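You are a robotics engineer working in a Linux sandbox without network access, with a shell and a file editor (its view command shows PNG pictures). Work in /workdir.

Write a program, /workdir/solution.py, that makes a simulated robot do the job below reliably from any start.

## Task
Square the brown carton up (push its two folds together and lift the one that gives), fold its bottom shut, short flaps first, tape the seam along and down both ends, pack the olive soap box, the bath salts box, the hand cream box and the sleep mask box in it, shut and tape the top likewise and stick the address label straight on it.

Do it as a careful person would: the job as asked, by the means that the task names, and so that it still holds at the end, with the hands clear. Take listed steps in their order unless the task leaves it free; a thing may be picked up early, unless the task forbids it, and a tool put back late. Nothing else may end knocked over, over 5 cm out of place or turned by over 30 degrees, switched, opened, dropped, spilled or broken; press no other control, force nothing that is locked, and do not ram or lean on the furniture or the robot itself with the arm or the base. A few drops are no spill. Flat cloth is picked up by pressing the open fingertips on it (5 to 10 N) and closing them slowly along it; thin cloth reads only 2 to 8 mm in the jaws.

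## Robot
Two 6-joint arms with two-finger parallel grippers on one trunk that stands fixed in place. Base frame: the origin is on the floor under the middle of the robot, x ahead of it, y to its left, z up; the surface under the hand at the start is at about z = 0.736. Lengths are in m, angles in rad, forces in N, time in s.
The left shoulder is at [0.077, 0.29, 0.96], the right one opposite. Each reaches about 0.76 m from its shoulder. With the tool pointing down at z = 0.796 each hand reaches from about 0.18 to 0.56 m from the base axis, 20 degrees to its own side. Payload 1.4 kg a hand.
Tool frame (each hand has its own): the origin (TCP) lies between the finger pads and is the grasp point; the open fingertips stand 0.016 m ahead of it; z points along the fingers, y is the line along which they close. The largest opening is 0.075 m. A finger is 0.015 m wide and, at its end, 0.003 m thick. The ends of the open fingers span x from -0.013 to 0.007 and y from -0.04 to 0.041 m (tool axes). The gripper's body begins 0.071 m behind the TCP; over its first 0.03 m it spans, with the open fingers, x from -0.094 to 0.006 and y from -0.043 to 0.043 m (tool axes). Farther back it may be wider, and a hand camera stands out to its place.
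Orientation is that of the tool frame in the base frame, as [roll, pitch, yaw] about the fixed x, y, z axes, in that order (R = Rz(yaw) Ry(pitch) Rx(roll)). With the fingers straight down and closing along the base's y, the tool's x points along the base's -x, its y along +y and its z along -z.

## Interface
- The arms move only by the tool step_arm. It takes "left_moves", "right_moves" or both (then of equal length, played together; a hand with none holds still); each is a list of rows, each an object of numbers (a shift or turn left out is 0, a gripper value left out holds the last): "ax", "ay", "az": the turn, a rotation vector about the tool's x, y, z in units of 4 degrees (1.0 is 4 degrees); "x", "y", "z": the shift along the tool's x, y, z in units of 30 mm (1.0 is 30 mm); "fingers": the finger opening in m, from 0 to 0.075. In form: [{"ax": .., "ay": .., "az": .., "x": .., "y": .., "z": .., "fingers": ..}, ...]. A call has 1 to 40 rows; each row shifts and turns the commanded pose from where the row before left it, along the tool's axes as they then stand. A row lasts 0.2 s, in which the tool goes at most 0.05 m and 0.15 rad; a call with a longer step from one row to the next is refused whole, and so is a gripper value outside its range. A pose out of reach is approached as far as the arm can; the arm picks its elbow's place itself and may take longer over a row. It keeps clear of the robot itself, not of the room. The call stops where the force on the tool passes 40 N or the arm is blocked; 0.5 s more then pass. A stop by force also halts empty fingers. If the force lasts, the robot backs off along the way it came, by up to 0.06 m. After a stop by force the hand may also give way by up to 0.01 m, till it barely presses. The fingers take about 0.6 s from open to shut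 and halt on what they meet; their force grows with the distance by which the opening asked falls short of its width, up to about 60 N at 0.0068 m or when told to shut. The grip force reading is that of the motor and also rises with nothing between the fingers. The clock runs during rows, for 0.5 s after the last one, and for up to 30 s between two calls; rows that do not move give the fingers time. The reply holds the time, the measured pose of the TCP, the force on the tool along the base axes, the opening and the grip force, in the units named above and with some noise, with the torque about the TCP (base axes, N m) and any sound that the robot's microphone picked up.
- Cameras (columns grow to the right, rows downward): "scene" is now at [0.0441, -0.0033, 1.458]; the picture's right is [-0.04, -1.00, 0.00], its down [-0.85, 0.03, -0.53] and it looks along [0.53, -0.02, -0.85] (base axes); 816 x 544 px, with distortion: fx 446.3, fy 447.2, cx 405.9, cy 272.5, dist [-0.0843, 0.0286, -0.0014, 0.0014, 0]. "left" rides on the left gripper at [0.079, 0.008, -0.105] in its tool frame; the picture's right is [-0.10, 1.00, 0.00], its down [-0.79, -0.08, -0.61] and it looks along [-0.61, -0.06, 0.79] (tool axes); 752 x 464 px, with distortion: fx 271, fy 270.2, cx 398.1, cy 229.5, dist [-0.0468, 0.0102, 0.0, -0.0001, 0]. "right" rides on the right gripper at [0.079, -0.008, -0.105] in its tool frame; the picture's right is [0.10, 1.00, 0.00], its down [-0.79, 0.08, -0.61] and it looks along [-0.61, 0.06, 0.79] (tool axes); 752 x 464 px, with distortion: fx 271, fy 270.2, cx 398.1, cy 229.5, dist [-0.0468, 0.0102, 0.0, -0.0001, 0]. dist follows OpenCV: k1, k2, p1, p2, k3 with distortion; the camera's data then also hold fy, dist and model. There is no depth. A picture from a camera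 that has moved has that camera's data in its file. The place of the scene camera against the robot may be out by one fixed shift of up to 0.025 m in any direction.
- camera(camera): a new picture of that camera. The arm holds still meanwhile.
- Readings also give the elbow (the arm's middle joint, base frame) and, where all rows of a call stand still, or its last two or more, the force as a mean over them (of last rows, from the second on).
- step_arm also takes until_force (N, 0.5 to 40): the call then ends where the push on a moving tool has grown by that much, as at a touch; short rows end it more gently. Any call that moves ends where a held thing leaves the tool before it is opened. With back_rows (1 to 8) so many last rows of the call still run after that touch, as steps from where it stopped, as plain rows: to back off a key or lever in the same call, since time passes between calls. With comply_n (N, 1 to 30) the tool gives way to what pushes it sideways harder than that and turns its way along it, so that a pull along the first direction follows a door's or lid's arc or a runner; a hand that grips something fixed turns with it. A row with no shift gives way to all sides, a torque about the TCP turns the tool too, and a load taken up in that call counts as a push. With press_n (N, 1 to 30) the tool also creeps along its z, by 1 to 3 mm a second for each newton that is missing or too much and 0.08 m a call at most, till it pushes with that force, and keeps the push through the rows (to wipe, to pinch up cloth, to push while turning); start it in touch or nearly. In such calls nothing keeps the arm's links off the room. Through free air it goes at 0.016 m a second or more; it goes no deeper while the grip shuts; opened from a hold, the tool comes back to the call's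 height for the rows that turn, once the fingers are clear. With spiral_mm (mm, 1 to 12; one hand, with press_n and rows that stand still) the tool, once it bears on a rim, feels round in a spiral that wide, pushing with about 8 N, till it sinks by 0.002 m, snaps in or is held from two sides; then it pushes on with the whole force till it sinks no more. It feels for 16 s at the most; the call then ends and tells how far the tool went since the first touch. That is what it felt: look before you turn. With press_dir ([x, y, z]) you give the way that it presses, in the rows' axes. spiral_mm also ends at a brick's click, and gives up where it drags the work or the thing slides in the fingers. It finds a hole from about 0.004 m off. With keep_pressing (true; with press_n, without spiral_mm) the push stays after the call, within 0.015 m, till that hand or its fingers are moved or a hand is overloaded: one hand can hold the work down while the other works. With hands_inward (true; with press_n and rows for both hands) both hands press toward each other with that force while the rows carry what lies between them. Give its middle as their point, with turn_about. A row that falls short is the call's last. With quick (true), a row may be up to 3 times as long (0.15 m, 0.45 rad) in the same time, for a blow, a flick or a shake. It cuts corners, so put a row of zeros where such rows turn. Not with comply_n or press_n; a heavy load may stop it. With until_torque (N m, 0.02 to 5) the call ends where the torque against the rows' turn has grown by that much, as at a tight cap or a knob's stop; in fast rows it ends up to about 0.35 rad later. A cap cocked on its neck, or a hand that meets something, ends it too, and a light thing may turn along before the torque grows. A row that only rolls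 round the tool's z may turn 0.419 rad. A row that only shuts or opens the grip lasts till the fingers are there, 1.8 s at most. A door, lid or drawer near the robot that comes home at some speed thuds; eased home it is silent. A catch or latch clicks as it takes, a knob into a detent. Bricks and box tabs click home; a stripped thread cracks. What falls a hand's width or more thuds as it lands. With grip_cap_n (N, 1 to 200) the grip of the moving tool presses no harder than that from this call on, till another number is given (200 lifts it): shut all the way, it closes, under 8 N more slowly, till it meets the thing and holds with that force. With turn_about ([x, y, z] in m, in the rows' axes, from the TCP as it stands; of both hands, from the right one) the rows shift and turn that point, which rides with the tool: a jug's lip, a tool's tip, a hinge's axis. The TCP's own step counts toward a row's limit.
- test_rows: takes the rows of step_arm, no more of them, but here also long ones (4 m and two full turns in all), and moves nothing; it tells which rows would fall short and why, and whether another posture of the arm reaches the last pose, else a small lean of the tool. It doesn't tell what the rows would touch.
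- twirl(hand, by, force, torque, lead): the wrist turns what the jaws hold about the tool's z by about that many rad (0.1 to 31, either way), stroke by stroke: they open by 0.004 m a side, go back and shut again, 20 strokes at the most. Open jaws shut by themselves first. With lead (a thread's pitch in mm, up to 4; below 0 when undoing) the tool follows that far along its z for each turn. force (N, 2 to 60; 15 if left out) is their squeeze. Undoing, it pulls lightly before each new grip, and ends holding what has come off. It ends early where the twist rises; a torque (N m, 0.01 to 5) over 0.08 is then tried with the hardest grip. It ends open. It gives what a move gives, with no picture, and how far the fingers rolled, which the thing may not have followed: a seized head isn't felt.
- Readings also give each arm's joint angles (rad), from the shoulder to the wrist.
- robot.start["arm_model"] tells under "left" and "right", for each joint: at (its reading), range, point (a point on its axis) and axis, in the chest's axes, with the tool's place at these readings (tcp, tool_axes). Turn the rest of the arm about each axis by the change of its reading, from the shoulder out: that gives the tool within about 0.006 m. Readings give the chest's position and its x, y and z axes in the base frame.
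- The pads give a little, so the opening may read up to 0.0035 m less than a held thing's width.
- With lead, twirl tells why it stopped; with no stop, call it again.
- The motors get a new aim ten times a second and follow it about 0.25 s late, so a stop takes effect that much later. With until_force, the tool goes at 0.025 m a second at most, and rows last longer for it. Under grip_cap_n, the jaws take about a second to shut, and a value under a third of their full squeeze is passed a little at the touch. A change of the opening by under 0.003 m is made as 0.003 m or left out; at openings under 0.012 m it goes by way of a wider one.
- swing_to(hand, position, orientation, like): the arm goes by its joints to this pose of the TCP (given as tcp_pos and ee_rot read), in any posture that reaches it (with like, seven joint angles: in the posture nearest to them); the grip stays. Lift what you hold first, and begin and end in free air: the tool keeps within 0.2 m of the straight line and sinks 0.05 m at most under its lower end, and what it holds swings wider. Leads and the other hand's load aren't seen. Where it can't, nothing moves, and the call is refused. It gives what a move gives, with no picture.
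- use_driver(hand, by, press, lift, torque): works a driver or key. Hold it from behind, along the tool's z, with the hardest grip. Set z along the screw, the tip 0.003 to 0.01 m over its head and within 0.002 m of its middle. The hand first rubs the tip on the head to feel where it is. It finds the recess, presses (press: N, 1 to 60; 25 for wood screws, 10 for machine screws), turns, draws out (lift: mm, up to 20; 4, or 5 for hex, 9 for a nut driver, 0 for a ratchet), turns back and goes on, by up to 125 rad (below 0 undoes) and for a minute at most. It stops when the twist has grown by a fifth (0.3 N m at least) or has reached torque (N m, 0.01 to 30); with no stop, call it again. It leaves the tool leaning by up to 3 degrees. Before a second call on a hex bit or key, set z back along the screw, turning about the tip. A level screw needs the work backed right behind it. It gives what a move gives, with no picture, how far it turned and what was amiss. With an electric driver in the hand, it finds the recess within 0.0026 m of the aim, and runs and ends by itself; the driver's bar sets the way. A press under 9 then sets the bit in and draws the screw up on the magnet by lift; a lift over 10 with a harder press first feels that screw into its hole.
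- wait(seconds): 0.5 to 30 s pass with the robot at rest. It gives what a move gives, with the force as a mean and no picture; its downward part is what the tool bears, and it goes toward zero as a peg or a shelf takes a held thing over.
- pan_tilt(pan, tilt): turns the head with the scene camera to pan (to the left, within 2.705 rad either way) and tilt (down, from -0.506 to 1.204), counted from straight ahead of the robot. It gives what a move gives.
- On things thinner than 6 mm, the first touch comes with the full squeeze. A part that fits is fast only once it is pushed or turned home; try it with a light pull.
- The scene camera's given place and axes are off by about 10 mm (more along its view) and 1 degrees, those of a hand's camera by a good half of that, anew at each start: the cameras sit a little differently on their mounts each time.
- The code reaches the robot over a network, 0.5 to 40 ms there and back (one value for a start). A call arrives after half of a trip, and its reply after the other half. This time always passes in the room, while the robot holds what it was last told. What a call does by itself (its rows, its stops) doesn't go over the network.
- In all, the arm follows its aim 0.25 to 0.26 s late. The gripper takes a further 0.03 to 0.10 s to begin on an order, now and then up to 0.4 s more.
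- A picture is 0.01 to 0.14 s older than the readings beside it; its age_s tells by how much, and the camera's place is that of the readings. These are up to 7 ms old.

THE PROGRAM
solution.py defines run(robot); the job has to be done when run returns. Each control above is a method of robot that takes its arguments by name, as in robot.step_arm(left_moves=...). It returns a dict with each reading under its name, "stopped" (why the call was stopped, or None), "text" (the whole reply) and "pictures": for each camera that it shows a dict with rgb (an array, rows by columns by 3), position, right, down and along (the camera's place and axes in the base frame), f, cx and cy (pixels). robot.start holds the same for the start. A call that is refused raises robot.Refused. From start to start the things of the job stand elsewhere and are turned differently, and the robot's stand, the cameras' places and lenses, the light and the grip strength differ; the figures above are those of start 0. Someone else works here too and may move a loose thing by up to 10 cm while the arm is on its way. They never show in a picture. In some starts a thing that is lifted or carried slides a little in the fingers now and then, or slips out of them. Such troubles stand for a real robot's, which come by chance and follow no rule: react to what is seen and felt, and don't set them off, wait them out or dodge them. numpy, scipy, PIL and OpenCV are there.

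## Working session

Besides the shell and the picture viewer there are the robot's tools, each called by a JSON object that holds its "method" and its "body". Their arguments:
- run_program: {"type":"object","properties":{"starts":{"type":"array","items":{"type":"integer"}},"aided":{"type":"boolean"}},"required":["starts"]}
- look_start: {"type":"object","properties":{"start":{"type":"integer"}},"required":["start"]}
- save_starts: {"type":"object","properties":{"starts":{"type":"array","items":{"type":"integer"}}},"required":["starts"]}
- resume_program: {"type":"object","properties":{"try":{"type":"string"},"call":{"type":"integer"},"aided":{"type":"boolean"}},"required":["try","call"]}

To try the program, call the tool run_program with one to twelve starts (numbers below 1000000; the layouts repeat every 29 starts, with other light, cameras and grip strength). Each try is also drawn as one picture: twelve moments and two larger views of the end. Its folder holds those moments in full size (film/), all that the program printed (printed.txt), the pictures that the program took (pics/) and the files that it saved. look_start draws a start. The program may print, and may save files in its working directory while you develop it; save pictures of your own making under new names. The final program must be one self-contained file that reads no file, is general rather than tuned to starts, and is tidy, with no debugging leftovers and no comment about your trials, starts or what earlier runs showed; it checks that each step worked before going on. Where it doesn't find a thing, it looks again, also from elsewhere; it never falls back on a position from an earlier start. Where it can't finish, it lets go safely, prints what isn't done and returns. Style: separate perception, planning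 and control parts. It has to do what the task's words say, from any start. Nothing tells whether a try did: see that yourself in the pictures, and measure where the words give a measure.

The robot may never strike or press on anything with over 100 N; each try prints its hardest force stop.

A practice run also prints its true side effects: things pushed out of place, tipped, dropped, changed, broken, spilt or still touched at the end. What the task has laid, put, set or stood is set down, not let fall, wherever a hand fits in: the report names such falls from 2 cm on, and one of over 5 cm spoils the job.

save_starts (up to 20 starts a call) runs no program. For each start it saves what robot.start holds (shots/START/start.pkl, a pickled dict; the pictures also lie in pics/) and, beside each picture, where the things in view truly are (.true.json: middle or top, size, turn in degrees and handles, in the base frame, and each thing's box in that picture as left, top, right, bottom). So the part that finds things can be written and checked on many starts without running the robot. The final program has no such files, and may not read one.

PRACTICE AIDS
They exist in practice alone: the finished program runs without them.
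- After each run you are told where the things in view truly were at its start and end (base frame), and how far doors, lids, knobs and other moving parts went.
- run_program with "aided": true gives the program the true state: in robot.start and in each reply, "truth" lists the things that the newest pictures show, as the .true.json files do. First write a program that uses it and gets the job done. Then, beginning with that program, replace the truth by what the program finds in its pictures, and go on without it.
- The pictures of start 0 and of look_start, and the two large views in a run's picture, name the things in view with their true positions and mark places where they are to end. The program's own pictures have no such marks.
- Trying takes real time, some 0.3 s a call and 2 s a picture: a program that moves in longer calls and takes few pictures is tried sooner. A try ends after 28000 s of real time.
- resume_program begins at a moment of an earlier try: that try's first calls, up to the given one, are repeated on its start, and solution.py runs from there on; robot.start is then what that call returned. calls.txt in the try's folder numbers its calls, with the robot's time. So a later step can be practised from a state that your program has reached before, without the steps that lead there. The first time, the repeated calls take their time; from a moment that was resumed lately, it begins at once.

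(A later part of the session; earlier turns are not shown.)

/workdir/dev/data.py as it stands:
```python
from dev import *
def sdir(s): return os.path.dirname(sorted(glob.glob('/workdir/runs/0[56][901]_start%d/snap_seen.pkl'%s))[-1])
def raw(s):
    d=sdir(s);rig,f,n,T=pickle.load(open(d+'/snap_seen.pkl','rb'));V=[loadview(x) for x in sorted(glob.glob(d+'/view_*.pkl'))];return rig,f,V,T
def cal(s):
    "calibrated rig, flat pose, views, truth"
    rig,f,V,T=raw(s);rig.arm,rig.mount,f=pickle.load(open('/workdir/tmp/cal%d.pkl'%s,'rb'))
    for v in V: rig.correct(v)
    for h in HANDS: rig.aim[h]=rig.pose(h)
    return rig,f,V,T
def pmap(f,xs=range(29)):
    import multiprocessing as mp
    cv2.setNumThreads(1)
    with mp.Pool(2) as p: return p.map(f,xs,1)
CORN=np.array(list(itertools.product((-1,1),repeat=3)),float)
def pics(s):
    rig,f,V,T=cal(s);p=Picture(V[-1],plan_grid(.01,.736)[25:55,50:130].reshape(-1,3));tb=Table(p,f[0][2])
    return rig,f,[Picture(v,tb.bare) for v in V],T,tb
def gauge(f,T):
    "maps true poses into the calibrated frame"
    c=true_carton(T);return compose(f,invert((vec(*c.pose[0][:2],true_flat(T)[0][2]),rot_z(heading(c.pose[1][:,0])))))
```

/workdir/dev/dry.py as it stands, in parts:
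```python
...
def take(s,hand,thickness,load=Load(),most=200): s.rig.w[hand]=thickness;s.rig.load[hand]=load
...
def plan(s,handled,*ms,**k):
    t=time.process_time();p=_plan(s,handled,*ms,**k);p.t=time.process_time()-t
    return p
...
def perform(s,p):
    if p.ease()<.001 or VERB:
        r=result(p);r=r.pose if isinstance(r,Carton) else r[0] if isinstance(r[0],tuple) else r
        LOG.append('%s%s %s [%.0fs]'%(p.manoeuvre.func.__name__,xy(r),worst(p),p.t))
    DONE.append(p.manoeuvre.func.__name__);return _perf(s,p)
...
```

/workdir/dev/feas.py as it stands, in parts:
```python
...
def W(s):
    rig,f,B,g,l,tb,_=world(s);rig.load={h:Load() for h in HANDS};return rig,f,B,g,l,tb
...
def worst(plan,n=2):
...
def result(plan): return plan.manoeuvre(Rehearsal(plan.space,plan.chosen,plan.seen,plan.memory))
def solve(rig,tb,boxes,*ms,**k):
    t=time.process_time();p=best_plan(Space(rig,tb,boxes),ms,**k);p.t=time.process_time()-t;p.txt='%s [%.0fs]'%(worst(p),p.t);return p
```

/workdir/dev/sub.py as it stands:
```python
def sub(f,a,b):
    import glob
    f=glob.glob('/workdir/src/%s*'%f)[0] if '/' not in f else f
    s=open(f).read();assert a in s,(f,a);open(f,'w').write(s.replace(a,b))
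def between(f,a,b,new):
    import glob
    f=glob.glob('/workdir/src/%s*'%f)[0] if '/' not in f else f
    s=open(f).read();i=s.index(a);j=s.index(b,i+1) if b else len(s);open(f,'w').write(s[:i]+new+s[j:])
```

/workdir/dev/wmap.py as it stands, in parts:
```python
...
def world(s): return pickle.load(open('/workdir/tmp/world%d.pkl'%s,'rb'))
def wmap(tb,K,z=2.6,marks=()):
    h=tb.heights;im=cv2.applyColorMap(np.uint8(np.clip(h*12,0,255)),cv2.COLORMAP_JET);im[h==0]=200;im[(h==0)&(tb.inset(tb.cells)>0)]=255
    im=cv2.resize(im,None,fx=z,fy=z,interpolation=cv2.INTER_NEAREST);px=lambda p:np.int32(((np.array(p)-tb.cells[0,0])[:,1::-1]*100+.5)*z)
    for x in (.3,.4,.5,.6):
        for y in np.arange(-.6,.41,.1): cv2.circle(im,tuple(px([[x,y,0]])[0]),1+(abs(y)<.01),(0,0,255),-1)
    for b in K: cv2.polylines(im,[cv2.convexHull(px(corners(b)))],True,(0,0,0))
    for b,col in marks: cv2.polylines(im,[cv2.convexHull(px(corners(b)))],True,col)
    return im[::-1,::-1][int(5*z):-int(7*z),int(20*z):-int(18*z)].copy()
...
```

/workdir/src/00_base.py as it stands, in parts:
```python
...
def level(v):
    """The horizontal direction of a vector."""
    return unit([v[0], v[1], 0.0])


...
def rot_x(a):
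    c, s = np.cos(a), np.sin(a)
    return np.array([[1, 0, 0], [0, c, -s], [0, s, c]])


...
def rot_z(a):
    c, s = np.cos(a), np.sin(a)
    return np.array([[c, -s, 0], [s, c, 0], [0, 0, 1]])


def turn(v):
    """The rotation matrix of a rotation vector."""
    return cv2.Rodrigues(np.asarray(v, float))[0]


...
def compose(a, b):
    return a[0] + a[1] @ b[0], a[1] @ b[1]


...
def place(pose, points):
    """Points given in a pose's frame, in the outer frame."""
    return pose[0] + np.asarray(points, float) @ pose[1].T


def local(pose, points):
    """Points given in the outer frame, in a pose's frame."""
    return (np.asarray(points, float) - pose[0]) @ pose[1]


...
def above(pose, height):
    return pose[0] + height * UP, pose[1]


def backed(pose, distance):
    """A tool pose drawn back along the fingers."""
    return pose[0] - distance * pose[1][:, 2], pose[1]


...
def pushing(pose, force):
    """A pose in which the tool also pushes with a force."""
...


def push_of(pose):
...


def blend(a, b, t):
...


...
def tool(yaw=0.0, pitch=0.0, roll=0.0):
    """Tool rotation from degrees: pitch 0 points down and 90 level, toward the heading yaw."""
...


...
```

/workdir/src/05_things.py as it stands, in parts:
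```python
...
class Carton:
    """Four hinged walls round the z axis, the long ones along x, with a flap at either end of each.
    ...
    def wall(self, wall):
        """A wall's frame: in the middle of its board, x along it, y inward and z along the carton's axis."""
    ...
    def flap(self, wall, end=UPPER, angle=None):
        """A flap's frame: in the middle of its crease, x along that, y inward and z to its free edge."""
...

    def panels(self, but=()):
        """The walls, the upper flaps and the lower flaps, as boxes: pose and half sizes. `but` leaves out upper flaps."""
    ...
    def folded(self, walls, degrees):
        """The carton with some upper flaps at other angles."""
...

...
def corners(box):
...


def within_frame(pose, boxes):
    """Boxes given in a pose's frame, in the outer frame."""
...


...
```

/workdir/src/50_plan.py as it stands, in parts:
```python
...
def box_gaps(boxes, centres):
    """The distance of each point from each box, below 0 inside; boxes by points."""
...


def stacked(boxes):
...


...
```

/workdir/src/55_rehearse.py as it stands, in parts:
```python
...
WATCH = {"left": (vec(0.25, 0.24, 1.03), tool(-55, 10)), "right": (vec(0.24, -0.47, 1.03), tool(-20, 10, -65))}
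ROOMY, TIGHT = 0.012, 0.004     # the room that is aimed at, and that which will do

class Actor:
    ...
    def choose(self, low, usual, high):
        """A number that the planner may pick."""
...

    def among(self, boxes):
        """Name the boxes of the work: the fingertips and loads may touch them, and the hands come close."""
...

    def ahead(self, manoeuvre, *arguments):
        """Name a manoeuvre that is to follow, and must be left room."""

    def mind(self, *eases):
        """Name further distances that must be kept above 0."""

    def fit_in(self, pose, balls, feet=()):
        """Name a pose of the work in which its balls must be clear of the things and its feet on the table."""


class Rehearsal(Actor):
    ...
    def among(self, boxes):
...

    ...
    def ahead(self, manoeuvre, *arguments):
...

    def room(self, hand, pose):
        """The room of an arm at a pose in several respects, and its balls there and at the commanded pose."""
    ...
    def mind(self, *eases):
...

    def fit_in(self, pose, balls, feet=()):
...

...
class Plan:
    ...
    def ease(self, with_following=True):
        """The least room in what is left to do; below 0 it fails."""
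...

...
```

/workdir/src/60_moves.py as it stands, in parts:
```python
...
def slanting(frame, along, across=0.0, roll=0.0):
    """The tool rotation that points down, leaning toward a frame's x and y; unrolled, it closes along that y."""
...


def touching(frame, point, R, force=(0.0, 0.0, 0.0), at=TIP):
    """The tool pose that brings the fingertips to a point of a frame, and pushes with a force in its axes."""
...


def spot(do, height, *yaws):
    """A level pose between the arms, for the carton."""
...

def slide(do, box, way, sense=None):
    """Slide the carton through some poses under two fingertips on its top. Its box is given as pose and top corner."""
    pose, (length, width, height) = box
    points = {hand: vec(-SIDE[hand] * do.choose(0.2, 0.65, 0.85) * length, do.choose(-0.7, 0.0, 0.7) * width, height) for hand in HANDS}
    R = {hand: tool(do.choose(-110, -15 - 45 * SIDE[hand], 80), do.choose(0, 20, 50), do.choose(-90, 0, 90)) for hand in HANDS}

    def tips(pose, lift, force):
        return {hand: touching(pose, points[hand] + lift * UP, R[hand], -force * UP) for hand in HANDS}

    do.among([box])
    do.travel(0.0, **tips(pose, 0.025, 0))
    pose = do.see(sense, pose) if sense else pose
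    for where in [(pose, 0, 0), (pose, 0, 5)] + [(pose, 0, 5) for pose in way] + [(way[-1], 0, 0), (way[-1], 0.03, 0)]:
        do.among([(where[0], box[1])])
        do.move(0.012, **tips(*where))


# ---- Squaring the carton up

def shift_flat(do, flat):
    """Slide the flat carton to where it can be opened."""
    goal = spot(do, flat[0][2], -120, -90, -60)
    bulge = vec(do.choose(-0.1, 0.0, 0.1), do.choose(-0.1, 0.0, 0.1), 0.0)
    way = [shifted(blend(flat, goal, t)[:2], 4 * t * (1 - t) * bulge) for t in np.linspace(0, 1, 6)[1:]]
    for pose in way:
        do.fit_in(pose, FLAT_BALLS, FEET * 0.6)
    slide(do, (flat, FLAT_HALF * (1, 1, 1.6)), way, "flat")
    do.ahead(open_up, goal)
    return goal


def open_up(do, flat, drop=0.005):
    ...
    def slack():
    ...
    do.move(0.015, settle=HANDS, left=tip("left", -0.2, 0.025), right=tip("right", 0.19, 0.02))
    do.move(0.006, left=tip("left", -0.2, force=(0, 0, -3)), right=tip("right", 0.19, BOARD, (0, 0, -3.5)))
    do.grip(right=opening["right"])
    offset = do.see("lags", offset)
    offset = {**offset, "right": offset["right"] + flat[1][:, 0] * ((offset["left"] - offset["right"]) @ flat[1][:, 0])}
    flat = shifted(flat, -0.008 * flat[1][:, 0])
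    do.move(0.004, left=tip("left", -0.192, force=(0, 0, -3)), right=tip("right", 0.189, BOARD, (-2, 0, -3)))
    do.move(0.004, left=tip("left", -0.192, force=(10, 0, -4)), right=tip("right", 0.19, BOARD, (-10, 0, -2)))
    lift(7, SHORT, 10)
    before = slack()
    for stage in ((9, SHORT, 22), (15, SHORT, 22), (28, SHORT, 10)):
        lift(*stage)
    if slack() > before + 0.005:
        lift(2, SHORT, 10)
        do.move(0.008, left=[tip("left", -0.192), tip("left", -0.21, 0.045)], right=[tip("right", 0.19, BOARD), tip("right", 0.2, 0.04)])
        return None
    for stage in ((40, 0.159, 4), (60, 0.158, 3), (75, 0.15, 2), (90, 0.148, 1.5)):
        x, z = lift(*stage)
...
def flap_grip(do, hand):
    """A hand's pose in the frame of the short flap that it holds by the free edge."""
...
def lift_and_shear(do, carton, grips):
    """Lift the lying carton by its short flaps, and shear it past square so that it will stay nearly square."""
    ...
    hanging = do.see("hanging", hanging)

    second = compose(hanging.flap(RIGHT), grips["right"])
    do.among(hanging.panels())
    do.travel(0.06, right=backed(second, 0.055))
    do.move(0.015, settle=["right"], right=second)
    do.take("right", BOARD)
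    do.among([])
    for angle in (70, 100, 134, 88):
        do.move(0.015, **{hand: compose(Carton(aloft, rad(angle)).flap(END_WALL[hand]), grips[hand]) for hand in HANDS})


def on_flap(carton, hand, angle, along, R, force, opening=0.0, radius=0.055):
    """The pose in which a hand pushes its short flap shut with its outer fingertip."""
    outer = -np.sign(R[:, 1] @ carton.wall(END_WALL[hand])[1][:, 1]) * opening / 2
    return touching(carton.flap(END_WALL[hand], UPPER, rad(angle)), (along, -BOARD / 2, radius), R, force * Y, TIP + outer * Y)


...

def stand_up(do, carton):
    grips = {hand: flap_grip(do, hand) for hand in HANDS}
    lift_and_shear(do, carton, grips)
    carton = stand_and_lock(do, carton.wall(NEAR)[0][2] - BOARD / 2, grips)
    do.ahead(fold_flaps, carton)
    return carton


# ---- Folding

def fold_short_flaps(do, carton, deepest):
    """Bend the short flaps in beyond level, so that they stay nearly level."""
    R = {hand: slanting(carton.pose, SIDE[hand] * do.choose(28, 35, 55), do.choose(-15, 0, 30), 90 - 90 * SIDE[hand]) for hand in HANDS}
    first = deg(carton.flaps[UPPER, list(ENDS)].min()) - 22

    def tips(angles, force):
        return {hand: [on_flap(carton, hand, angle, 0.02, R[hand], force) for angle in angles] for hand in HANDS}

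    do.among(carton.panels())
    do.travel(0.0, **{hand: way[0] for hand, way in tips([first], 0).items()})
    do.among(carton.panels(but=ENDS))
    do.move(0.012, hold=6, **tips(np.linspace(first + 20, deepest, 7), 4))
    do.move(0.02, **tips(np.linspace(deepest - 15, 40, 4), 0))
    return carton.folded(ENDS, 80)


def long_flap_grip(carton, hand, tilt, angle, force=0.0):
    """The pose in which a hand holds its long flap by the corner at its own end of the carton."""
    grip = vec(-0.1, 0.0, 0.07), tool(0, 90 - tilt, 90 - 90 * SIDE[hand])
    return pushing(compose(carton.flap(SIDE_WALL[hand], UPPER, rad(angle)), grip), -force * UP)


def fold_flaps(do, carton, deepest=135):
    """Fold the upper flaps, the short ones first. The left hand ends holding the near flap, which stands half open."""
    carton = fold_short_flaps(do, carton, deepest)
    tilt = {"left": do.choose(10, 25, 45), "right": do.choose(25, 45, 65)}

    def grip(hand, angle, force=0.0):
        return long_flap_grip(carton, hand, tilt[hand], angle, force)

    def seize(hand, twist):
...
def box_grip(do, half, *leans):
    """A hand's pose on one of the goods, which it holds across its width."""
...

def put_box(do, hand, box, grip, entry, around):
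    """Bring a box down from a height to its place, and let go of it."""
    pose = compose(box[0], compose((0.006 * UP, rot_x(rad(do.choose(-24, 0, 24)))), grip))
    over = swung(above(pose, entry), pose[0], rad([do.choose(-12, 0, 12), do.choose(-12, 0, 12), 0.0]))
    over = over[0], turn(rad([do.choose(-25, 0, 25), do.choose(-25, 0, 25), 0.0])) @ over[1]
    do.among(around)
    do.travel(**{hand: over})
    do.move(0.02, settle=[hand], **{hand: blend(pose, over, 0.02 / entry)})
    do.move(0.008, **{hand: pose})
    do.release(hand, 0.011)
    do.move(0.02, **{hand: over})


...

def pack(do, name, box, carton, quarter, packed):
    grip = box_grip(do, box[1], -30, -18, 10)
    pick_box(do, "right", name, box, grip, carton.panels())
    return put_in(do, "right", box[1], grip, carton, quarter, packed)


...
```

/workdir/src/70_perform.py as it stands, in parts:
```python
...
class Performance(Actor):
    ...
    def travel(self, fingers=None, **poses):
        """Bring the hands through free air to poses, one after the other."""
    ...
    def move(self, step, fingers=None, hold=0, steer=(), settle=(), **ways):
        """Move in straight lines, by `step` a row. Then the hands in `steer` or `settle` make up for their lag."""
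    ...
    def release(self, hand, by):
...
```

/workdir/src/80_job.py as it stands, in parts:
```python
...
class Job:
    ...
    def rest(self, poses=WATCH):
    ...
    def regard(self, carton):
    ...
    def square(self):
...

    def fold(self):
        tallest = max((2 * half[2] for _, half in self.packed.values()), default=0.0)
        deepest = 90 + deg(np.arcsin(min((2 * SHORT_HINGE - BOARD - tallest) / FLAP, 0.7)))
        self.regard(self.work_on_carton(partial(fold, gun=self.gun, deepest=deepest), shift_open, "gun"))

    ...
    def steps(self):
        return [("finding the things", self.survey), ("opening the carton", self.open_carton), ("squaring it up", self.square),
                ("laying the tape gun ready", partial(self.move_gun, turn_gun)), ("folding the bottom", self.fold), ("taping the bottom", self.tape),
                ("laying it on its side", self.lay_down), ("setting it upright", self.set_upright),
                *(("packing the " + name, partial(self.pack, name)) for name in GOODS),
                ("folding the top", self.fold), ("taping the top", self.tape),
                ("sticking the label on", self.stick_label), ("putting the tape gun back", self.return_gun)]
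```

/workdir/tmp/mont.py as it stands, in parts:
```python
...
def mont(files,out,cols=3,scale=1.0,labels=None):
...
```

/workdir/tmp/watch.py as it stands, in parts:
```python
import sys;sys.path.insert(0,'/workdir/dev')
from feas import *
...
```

```bash
cd /workdir && cat > tmp/e.py <<'E'
import sys;sys.path.insert(0,'/workdir/dev')
from sub import *
between('55','WATCH =','ROOMY, TIGHT','WATCH = {"left": (vec(0.42, 0.21, 1.22), tool(-52, 66, 72)), "right": (vec(0.34, -0.51, 1.05), tool(30, 64, 204))}\n')
between('60','    def tips(pose, lift, force)','# ---- Squaring','''    def tips(pose, lift, force, before=None):
        do.among([(pose, box[1])])
        drag = {hand: 0.4 * level(place(pose, points[hand]) - place(before, points[hand]) + 1e-6) if before else 0 * UP for hand in HANDS}
        return {hand: pushing(touching(pose, points[hand] + lift * UP, R[hand]), force * (drag[hand] - UP)) for hand in HANDS}

    do.mind(*(0.05 * (R[hand][2, 0] + 0.4 * abs(R[hand][2, 1]) + 0.25) for hand in HANDS))   # the tips' camera side is slippery
    do.travel(0.0, **tips(pose, 0.025, 0))
    for force in (0, 4):
        do.move(0.012, **tips(pose, 0, force))
    for before, pose in zip([pose] + way, way):
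        do.move(0.012, **tips(before, 0, 4, blend(before, pose, -0.1)))
        do.move(0.012, **tips(pose, 0, 4, before))
    for lift in (0, 0.03):
        do.move(0.012, **tips(pose, lift, 0))


''')
sub('60','def slide(do, box, way, sense=None):','def slide(do, box, way):')
sub('60','way, "flat")','way)')
sub('60','''    for angle in (70, 100, 134, 88):
        do.move(0.015, **{hand: compose(Carton(aloft, rad(angle)).flap(END_WALL[hand]), grips[hand]) for hand in HANDS})
''','''    for angle, hold in ((70, 0), (100, 0), (134, 70), (82, 0)):
        carton = Carton(aloft, rad(angle))
        do.move(0.015, hold=hold, **{hand: compose(carton.flap(END_WALL[hand]), grips[hand]) for hand in HANDS})
    return carton
''')
between('60','def on_flap','# ---- Folding','''def stand_up(do, carton):
    """Square the lying carton up in the air, and stand it on its lower flaps."""
    grips, height = {hand: flap_grip(do, hand) for hand in HANDS}, carton.wall(NEAR)[0][2] - BOARD / 2
    aloft = lift_and_shear(do, carton, grips)
    do.release("left", 0.04)
    do.move(0.02, left=backed(compose(aloft.flap(LEFT), grips["left"]), 0.06))
    do.among(aloft.panels())
    do.rest("left")
    do.among([])
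    carton = Carton(spot(do, height + LONG_HINGE + FLAP, -110, -88, -65), aloft.angle)
    do.fit_in(carton.pose, CARTON_BALLS, FEET)
    do.fit_in(blend(aloft.pose, above(carton.pose, 0.07), 0.6), HANGING_BALLS)
    carried, down = (compose(carton.flap(RIGHT, UPPER, rad(angle)), grips["right"]) for angle in (-12, -4))
    do.move(0.02, settle=["right"], right=[above(carried, 0.07), above(carried, 0.025)])
    do.move(0.008, right=[carried, pushing(down, -1.5 * UP)])
    do.release("right", 0.03)
    do.move(0.02, right=backed(down, 0.06))
    do.ahead(lock, carton)
    return carton


def on_flap(carton, hand, angle, along, R, force):
    """The pose in which a hand pushes its short flap shut with its fingertips."""
    return touching(carton.flap(END_WALL[hand], UPPER, rad(angle)), (along, -BOARD / 2, 0.055), R, force * Y)


def lock(do, carton):
    """Tuck the upper short flaps between the long ones, one after the other, which keeps the carton square."""
    grip = vec(do.choose(-0.03, 0.0, 0.02), 0.0, FLAP - 0.022), tool(0, do.choose(-30, 0, 35))
    R = {hand: slanting(carton.pose, SIDE[hand] * do.choose(25, 32, 50), do.choose(0, 25, 40), -90) for hand in HANDS}
    along = {hand: SIDE[hand] * do.choose(0.0, 0.015, 0.035) for hand in HANDS}

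    def tip(hand, angle, force):
        return on_flap(carton, hand, angle, along[hand], R[hand], force)

    def bearing(pose, other, share):
        return pushing(pose, push_of(pose) - share * push_of(other) * (1, 1, 0))

    do.among(carton.panels())
    do.travel(0.04, right=backed(compose(carton.flap(RIGHT), grip), 0.055))
    do.travel(0.0, left=tip("left", deg(carton.flaps[UPPER, LEFT]) - 30, 0))
    do.among(carton.panels(but=ENDS))
    do.move(0.015, right=compose(carton.flap(RIGHT), grip))
    do.take("right", BOARD)
    carton = do.see("standing", carton)
    first = deg(carton.flaps[UPPER])
    do.move(0.01, left=tip("left", first[LEFT], 0))
    stages = ((20, 3), (40, 4), (60, 4), (80, 4), (100, 4))
    for angle, force in ((first[LEFT] + 5, 1),) + stages:
        held = compose(carton.flap(RIGHT), grip)
        do.move(0.008, left=tip("left", angle, force), right=bearing(held, tip("left", angle, force), 1.0))
        carton = Carton(carton.pose, SQUARE, carton.flaps)
        do.among(carton.panels(but=ENDS))
    do.release("right", 0.03)
    do.move(0.02, right=backed(held, 0.055))
    do.among(carton.panels(but=[LEFT]))
    do.travel(0.0, right=tip("right", first[RIGHT] - 25, 0))
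    do.among(carton.panels(but=ENDS))
    for angle, force in ((first[RIGHT], 0),) + stages:
        do.move(0.008, right=tip("right", angle, force), left=bearing(tip("left", 100, 4), tip("right", angle, force), 0.6))
    do.move(0.012, **{hand: [tip(hand, angle, 0) for angle in (75, 50, 25)] for hand in HANDS})
    do.ahead(fold_flaps, carton.folded(ENDS, 50))
    return carton.folded(ENDS, 50)


''')
sub('60','''    lift(7, SHORT, 10)
    before = slack()''','''    lift(3, SHORT, 10)
    lift(7, SHORT, 10)
    before = slack()''')
sub('80','''    def fold(self):''','''    def lock(self):
        self.regard(self.perform(self.plan(["carton"], partial(lock, carton=self.carton))))

    def fold(self):''')
sub('80','''("squaring it up", self.square),
''','''("squaring it up", self.square),
                ("tucking the short flaps in", self.lock),
''')
E
python3 tmp/e.py; sed -i 's/sc(np.r_\[WATCH\[h\]\[0\],(-55,10,0) if h==.left. else (-20,10,-65)\],1)/sc(np.r_[WATCH[h][0],(-52,66,72) if h=="left" else (30,64,204)],1);continue/' tmp/watch.py; python3 tmp/watch.py; time python3 dev/dry.py "range(29)" 1 6 | cut -c1-150
```

```text
left [  0.42   0.21   1.22 -52.    66.    72.  ] {'work': 0.92, 'hang': 0.83, 'own': 0.28, 'hw': 0.0, 'ho': 0.0, 'slack': 0.32, 'low': 0.97, 'y': 0.18, 'self': 0.06} [ 0.   -0.23  1.52  0.91  0.77 -1.74] [0.42 0.34 1.25]
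right [  0.34  -0.51   1.05  30.    64.   204.  ] {'work': 0.81, 'hang': 0.87, 'own': 0.74, 'hw': 0.0, 'ho': 0.0, 'slack': 0.24, 'low': 0.97, 'y': 0.29, 'self': 0.06} [-1.14  0.21  1.84  1.29  0.46  1.77] [ 0.3  -0.57  1.17]
0 ok sim 325 cpu 15 
1 ok sim 345 cpu 15 clear_gun*1
3 FAIL 1 opening the carton: the arms have no room for it sim 30 cpu 18 clear_gun*1 shift_flat*1
    shift_flat(0.42 -0.24 -114) -31 shift_flat:63 fit, 1 slide:49 l.things [15s]
4 FAIL 1 opening the carton: the arms have no room for it sim 30 cpu 11 clear_gun*1 shift_flat*1
    shift_flat(0.44 -0.16 -93) -41 shift_flat:63 fit, -4 slide:44 fit [8s]
2 ok sim 329 cpu 32 
    stand_up(0.46 -0.12 -89) -3 fold_short_flaps:247 l.work, -3 fold_short_flaps:248 l.work [20s]
    turn_gun(0.47 -0.53 40) -2 take_gun:316 r.reach, 0 take_gun:319 r.reach [1s]
5 ok sim 327 cpu 14 
6 ok sim 328 cpu 14 
7 ok sim 375 cpu 24 clear_gun*1 shift_flat*1
9 FAIL 1 opening the carton: the arms have no room for it sim 29 cpu 13 clear_gun*1 shift_flat*1
    shift_flat(0.40 -0.27 -95) -31 shift_flat:63 fit, -6 slide:50 l.things [11s]
8 ok sim 376 cpu 38 clear_gun*1 shift_flat*1
11 ok sim 325 cpu 15 
12 ok sim 327 cpu 14 
10 ok sim 376 cpu 36 clear_gun*1 shift_flat*1
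14 ok sim 324 cpu 12 
13 ok sim 376 cpu 21 clear_gun*1 shift_flat*1
15 ok sim 324 cpu 12 
16 ok sim 326 cpu 26 
    stand_up(0.42 -0.18 -93) 0 fold_flaps:280 arms, 2 stand_up:179 foot [17s]
17 ok sim 377 cpu 45 clear_gun*1 shift_flat*1
    stand_up(0.42 -0.21 -100) -3 fold_short_flaps:247 l.work, -3 fold_short_flaps:248 l.work [17s]
18 ok sim 374 cpu 23 clear_gun*1 shift_flat*1
19 ok sim 326 cpu 13 
20 ok sim 374 cpu 23 clear_gun*1 shift_flat*1
21 ok sim 327 cpu 15 
22 ok sim 345 cpu 15 clear_gun*1
23 ok sim 345 cpu 13 clear_gun*1
24 ok sim 374 cpu 16 clear_gun*1 shift_flat*1
25 ok sim 375 cpu 21 clear_gun*1 shift_flat*1
26 ok sim 373 cpu 19 clear_gun*1 shift_flat*1
28 ok sim 346 cpu 15 clear_gun*1
27 ok sim 379 cpu 32 clear_gun*1 shift_flat*1
real	4m54.355s
user	9m38.173s
sys	0m0.664s
```

```bash
cd /workdir && cat tmp/f2.py; python3 - <<'E'
import sys;sys.path.insert(0,'/workdir/dev')
from feas import *
from data import raw
S={n:[] for n in GOODS}
for s in range(29):
    B=world(s)[2]
    for n in GOODS: S[n].append(B[n][1]*2000)
for n in GOODS: print(n,np.percentile(S[n],[0,10,50,90,100],axis=0).round().T.tolist())
E
cat dev/wmap.py | head -20
```

```text
import sys; sys.path.insert(0,'/workdir/dev')
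from feas import *
rig,f,B,g,l,tb=W(14)
def m(do,q,half):
    c=Carton(spot(do,f[0][2]+TOP,-115,-80,-50));do.take('right',2*half[1]);put_in(do,'right',half,box_grip(do,half,-30,-18,10),c,q,[]);m.do=do;return c
for half in (vec(.04,.025,.016),vec(.033,.015,.012)):
  for q in QUARTERS:
    p=solve(rig,tb,[],partial(m,q=q,half=half));c=result(p);print(q,xy(c.pose),p.txt,np.round(list(p.chosen.values()),1)[3:])
    W_=stacked(c.panels());o=[]
    for e,b,_ in p.memory.values():
        G=box_gaps(W_,b[0])-b[1];G[:,:20]+=.004;i=np.unravel_index(G.argmin(),G.shape);o.append((round(G.min()*1000),int(i[0]),int(i[1])))
    print('    ',sorted(set(o))[:6])
olive soap box [[68.0, 69.0, 74.0, 80.0, 81.0], [39.0, 44.0, 48.0, 51.0, 53.0], [22.0, 28.0, 32.0, 35.0, 36.0]]
bath salts box [[63.0, 65.0, 70.0, 74.0, 79.0], [39.0, 40.0, 43.0, 47.0, 49.0], [35.0, 37.0, 42.0, 46.0, 49.0]]
hand cream box [[78.0, 79.0, 84.0, 91.0, 93.0], [29.0, 30.0, 33.0, 38.0, 39.0], [27.0, 28.0, 31.0, 35.0, 36.0]]
sleep mask box [[68.0, 70.0, 74.0, 82.0, 82.0], [42.0, 45.0, 48.0, 52.0, 54.0], [21.0, 24.0, 27.0, 30.0, 32.0]]
from dev import *
def world(s): return pickle.load(open('/workdir/tmp/world%d.pkl'%s,'rb'))
def wmap(tb,K,z=2.6,marks=()):
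    h=tb.heights;im=cv2.applyColorMap(np.uint8(np.clip(h*12,0,255)),cv2.COLORMAP_JET);im[h==0]=200;im[(h==0)&(tb.inset(tb.cells)>0)]=255
    im=cv2.resize(im,None,fx=z,fy=z,interpolation=cv2.INTER_NEAREST);px=lambda p:np.int32(((np.array(p)-tb.cells[0,0])[:,1::-1]*100+.5)*z)
    for x in (.3,.4,.5,.6):
        for y in np.arange(-.6,.41,.1): cv2.circle(im,tuple(px([[x,y,0]])[0]),1+(abs(y)<.01),(0,0,255),-1)
    for b in K: cv2.polylines(im,[cv2.convexHull(px(corners(b)))],True,(0,0,0))
    for b,col in marks: cv2.polylines(im,[cv2.convexHull(px(corners(b)))],True,col)
    return im[::-1,::-1][int(5*z):-int(7*z),int(20*z):-int(18*z)].copy()
if __name__=='__main__':
    ims=[]
    for s in range(29):
        rig,f,B,g,l,tb,_=world(s)
        ims.append(wmap(tb,list(B.values())+within_frame(g,GUN_BOXES)+within_frame(l,[FEEDER])+[(l,LABEL_HALF),(f,FLAT_HALF)],marks=[((compose(f,(vec(-.11,0,0),np.eye(3))),vec(.08,.05,0)),(0,160,0))]))
    mont(ims,'/workdir/tmp/m0.png',5,1,list(range(29)))
```

```bash
cd /workdir && cat > tmp/e.py <<'E'
import sys;sys.path.insert(0,'/workdir/dev')
from sub import *
between('60','def put_box','def pack(','''def put_box(do, hand, box, grip, entry, around, close=None):
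    """Bring a box down from a height to its place, and let go of it. It may come down on an edge, and rock flat."""
    tilt = rad(do.choose(-26, 0, 26))
    pose = compose(box[0], compose(((0.003 + abs(tilt) * box[1][1]) * UP, rot_x(tilt)), grip))
    over = (pose[0] + (do.choose(-0.04, 0.0, 0.04), do.choose(-0.04, 0.0, 0.04), entry),
            turn(rad([do.choose(-25, 0, 25), do.choose(-25, 0, 25), 0.0])) @ pose[1])
    way = [(pose[0] + (over[0] - pose[0]) * (t * t, t * t, t), blend(pose, over, t * t)[1]) for t in (1.0, 0.75, 0.5, 0.3, 0.15)]
    do.among(around)
    do.travel(**{hand: over})
    do.among(close or around)
    do.move(0.015, settle=[hand], **{hand: way[1:3]})
    do.move(0.01, **{hand: way[3:] + [pose]})
    do.release(hand, 0.011)
    do.move(0.015, **{hand: way[::-1]})


def put_in(do, hand, half, grip, carton, quarter, packed):
    """Set a box down in a quarter of the carton; the far row goes close to its wall, so that the near one has room."""
    x = half[0] + do.choose(0.003, 0.008, 0.015)
    y = SHORT / 2 - half[1] - do.choose(0.008, 0.011, 0.016) if quarter[1] > 0 else do.choose(-0.04, -0.03, -0.005)
    box = compose(carton.pose, (vec(quarter[0] * x, y, half[2] - SHORT_HINGE + BOARD / 2), rot_z(np.pi * (quarter[0] > 0)))), half
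    walls = [(compose(pose, (-0.03 * Y, np.eye(3))), size + (0.0, 0.03, 0.0)) for pose, size in carton.panels()[:8]]
    do.mind(1.0, *(box_gaps(stacked([other]), corners(box)).min() - 0.003 for other in packed if local(carton.pose, other[0][0])[0] * quarter[0] > 0))
    put_box(do, hand, box, grip, 0.19, carton.panels(), walls + packed)
    return box


def try_packing(do, carton, halves, hand="right"):
    """A rehearsal of packing boxes of these half sizes."""
    packed = []
    for half, quarter in zip(halves, QUARTERS):
        do.take(hand, 2 * half[1])
        packed.append(put_in(do, hand, half, box_grip(do, half, -30, -10, 20), carton, quarter, packed[:]))


''')
sub('60','box_grip(do, box[1], -30, -18, 10)','box_grip(do, box[1], -30, -10, 20)')
E
python3 tmp/e.py; cat > tmp/f2.py <<'E'
import sys; sys.path.insert(0,'/workdir/dev')
from feas import *
rig,f,B,g,l,tb=W(14);tb.distances=tb.distances*0+1
H=[vec(*h)/2000 for h in ((78,51,33),(74,46,44),(90,36,32),(78,51,28))]
def m(do,i,hand,x,y,yaw):
    c=Carton((vec(x,y,f[0][2]+TOP),rot_z(rad(yaw))));half=H[i];do.take(hand,2*half[1])
    P=[(compose(c.pose,(vec(q[0]*(h[0]+.005),.08-h[1]-.012,h[2]-.0445),np.eye(3))),h) for h,q in zip(H[:min(i,2)],QUARTERS)]
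    put_in(do,hand,half,box_grip(do,half,-30,-10,20),c,QUARTERS[i],P);return c
def one(a):
    o=[]
    for i in range(4):
        p=solve(rig,tb,[],partial(m,i=i,hand=a[0],x=a[1],y=a[2],yaw=a[3]),attempts=2);c=result(p)
        W_=stacked(c.panels()[:8]);w=[]
        for e,b,_ in p.memory.values():
            G=box_gaps(W_,b[0])-b[1];G[:,:20]+=.004;k=np.unravel_index(G.argmin(),G.shape);w.append((round(G.min()*1000),int(k[0]),int(k[1])))
        o.append('%3.0f %-8s %s'%(p.ease()*1000,worst(p,1).split()[-1],str(min(w)).replace(' ','').ljust(11)))
    return '%s %s'%(a,'|'.join(o))
if __name__=='__main__':
  for r in pmap(one,[('right',x,y,w) for x in (.33,.42,.5) for y in (-.15,) for w in (-95,-70,-45)]+[('left',x,-.08,w) for x in (.33,.4) for w in (-90,-115,-140)]): print(r)
E
time python3 tmp/f2.py
```

```text
('right', 0.33, -0.15, -95)   8 r.work   (0,2,9)    |  4 r.work   (-4,7,40)  |  4 r.work   (-2,6,40)  |  3 r.work   (-5,7,40)  
('right', 0.33, -0.15, -70)  10 r.work   (2,2,9)    | 11 r.work   (3,5,36)   | 10 r.work   (2,7,36)   |  4 r.work   (-1,0,9)   
('right', 0.33, -0.15, -45)   9 r.work   (1,2,9)    | 11 r.work   (3,5,36)   |  8 r.work   (0,5,40)   |  5 r.work   (-2,0,9)   
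('right', 0.42, -0.15, -95)  10 r.work   (2,2,9)    |  8 r.work   (0,5,36)   | 10 r.work   (3,0,19)   |  3 r.work   (-4,5,36)  
('right', 0.42, -0.15, -70)  10 r.work   (2,2,9)    | 11 r.work   (3,5,36)   | 10 r.work   (3,0,19)   |  5 r.work   (-1,0,9)   
('right', 0.42, -0.15, -45)   8 r.work   (0,7,36)   | 11 r.work   (3,5,36)   |  6 r.work   (-2,5,40)  |  5 r.work   (-2,0,9)   
('right', 0.5, -0.15, -95)  10 r.work   (2,6,9)    | 10 r.work   (2,6,19)   | 11 r.work   (3,7,36)   |  5 r.work   (-3,5,36)  
('right', 0.5, -0.15, -70)  10 r.work   (2,6,9)    | 11 r.work   (3,5,36)   | 11 r.work   (3,7,36)   |  4 r.work   (-1,5,36)  
('right', 0.5, -0.15, -45)   8 r.work   (0,5,40)   | 11 r.work   (3,5,36)   |  5 r.work   (-3,5,40)  |  4 r.work   (-1,0,9)   
('left', 0.33, -0.08, -90)   2 l.work   (-6,5,40)  |-25 l.J6     (-16,7,39) | -4 l.work   (-12,7,36) |-37 l.work   (-30,6,41) 
('left', 0.33, -0.08, -115)   7 l.work   (-1,2,9)   | 10 l.work   (2,6,19)   |  3 l.work   (-5,5,40)  |  6 l.work   (-2,6,40)  
('left', 0.33, -0.08, -140)  10 l.work   (2,2,9)    | 11 l.work   (3,5,36)   | 11 l.work   (3,7,36)   |  5 l.work   (-1,0,9)   
('left', 0.4, -0.08, -90)   1 l.work   (-7,7,36)  |-15 l.J6     (-12,7,39) | -0 l.work   (-8,7,36)  |-25 l.J6     (-19,6,40) 
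('left', 0.4, -0.08, -115)   9 l.work   (1,7,36)   | 11 l.work   (3,5,36)   |  5 l.work   (-3,5,40)  |  9 l.work   (2,0,9)    
('left', 0.4, -0.08, -140)  10 l.work   (2,2,9)    | 11 l.work   (3,5,36)   | 11 l.work   (3,4,17)   |  9 l.work   (2,0,9)    
real	0m14.209s
user	0m25.653s
sys	0m0.090s
```

```bash
cd /workdir && cat > tmp/lay.py <<'E'
import sys;sys.path.insert(0,'/workdir/dev')
from wmap import *
S=eval(sys.argv[1]);ims=[]
for s in S:
    rig,f,B,g,l,tb,_=world(s)
    ims.append(wmap(tb,list(B.values())+within_frame(g,GUN_BOXES)+within_frame(l,[FEEDER])+[(l,LABEL_HALF),(f,FLAT_HALF)],z=3.2,marks=[((compose(f,(vec(-.11,0,0),np.eye(3))),vec(.08,.05,0)),(0,160,0))]))
mont(ims,'/workdir/tmp/m0.png',3,1,list(S))
E
python3 tmp/lay.py "[3,4,9,17,7,2]"
```

```text
(no output)
```

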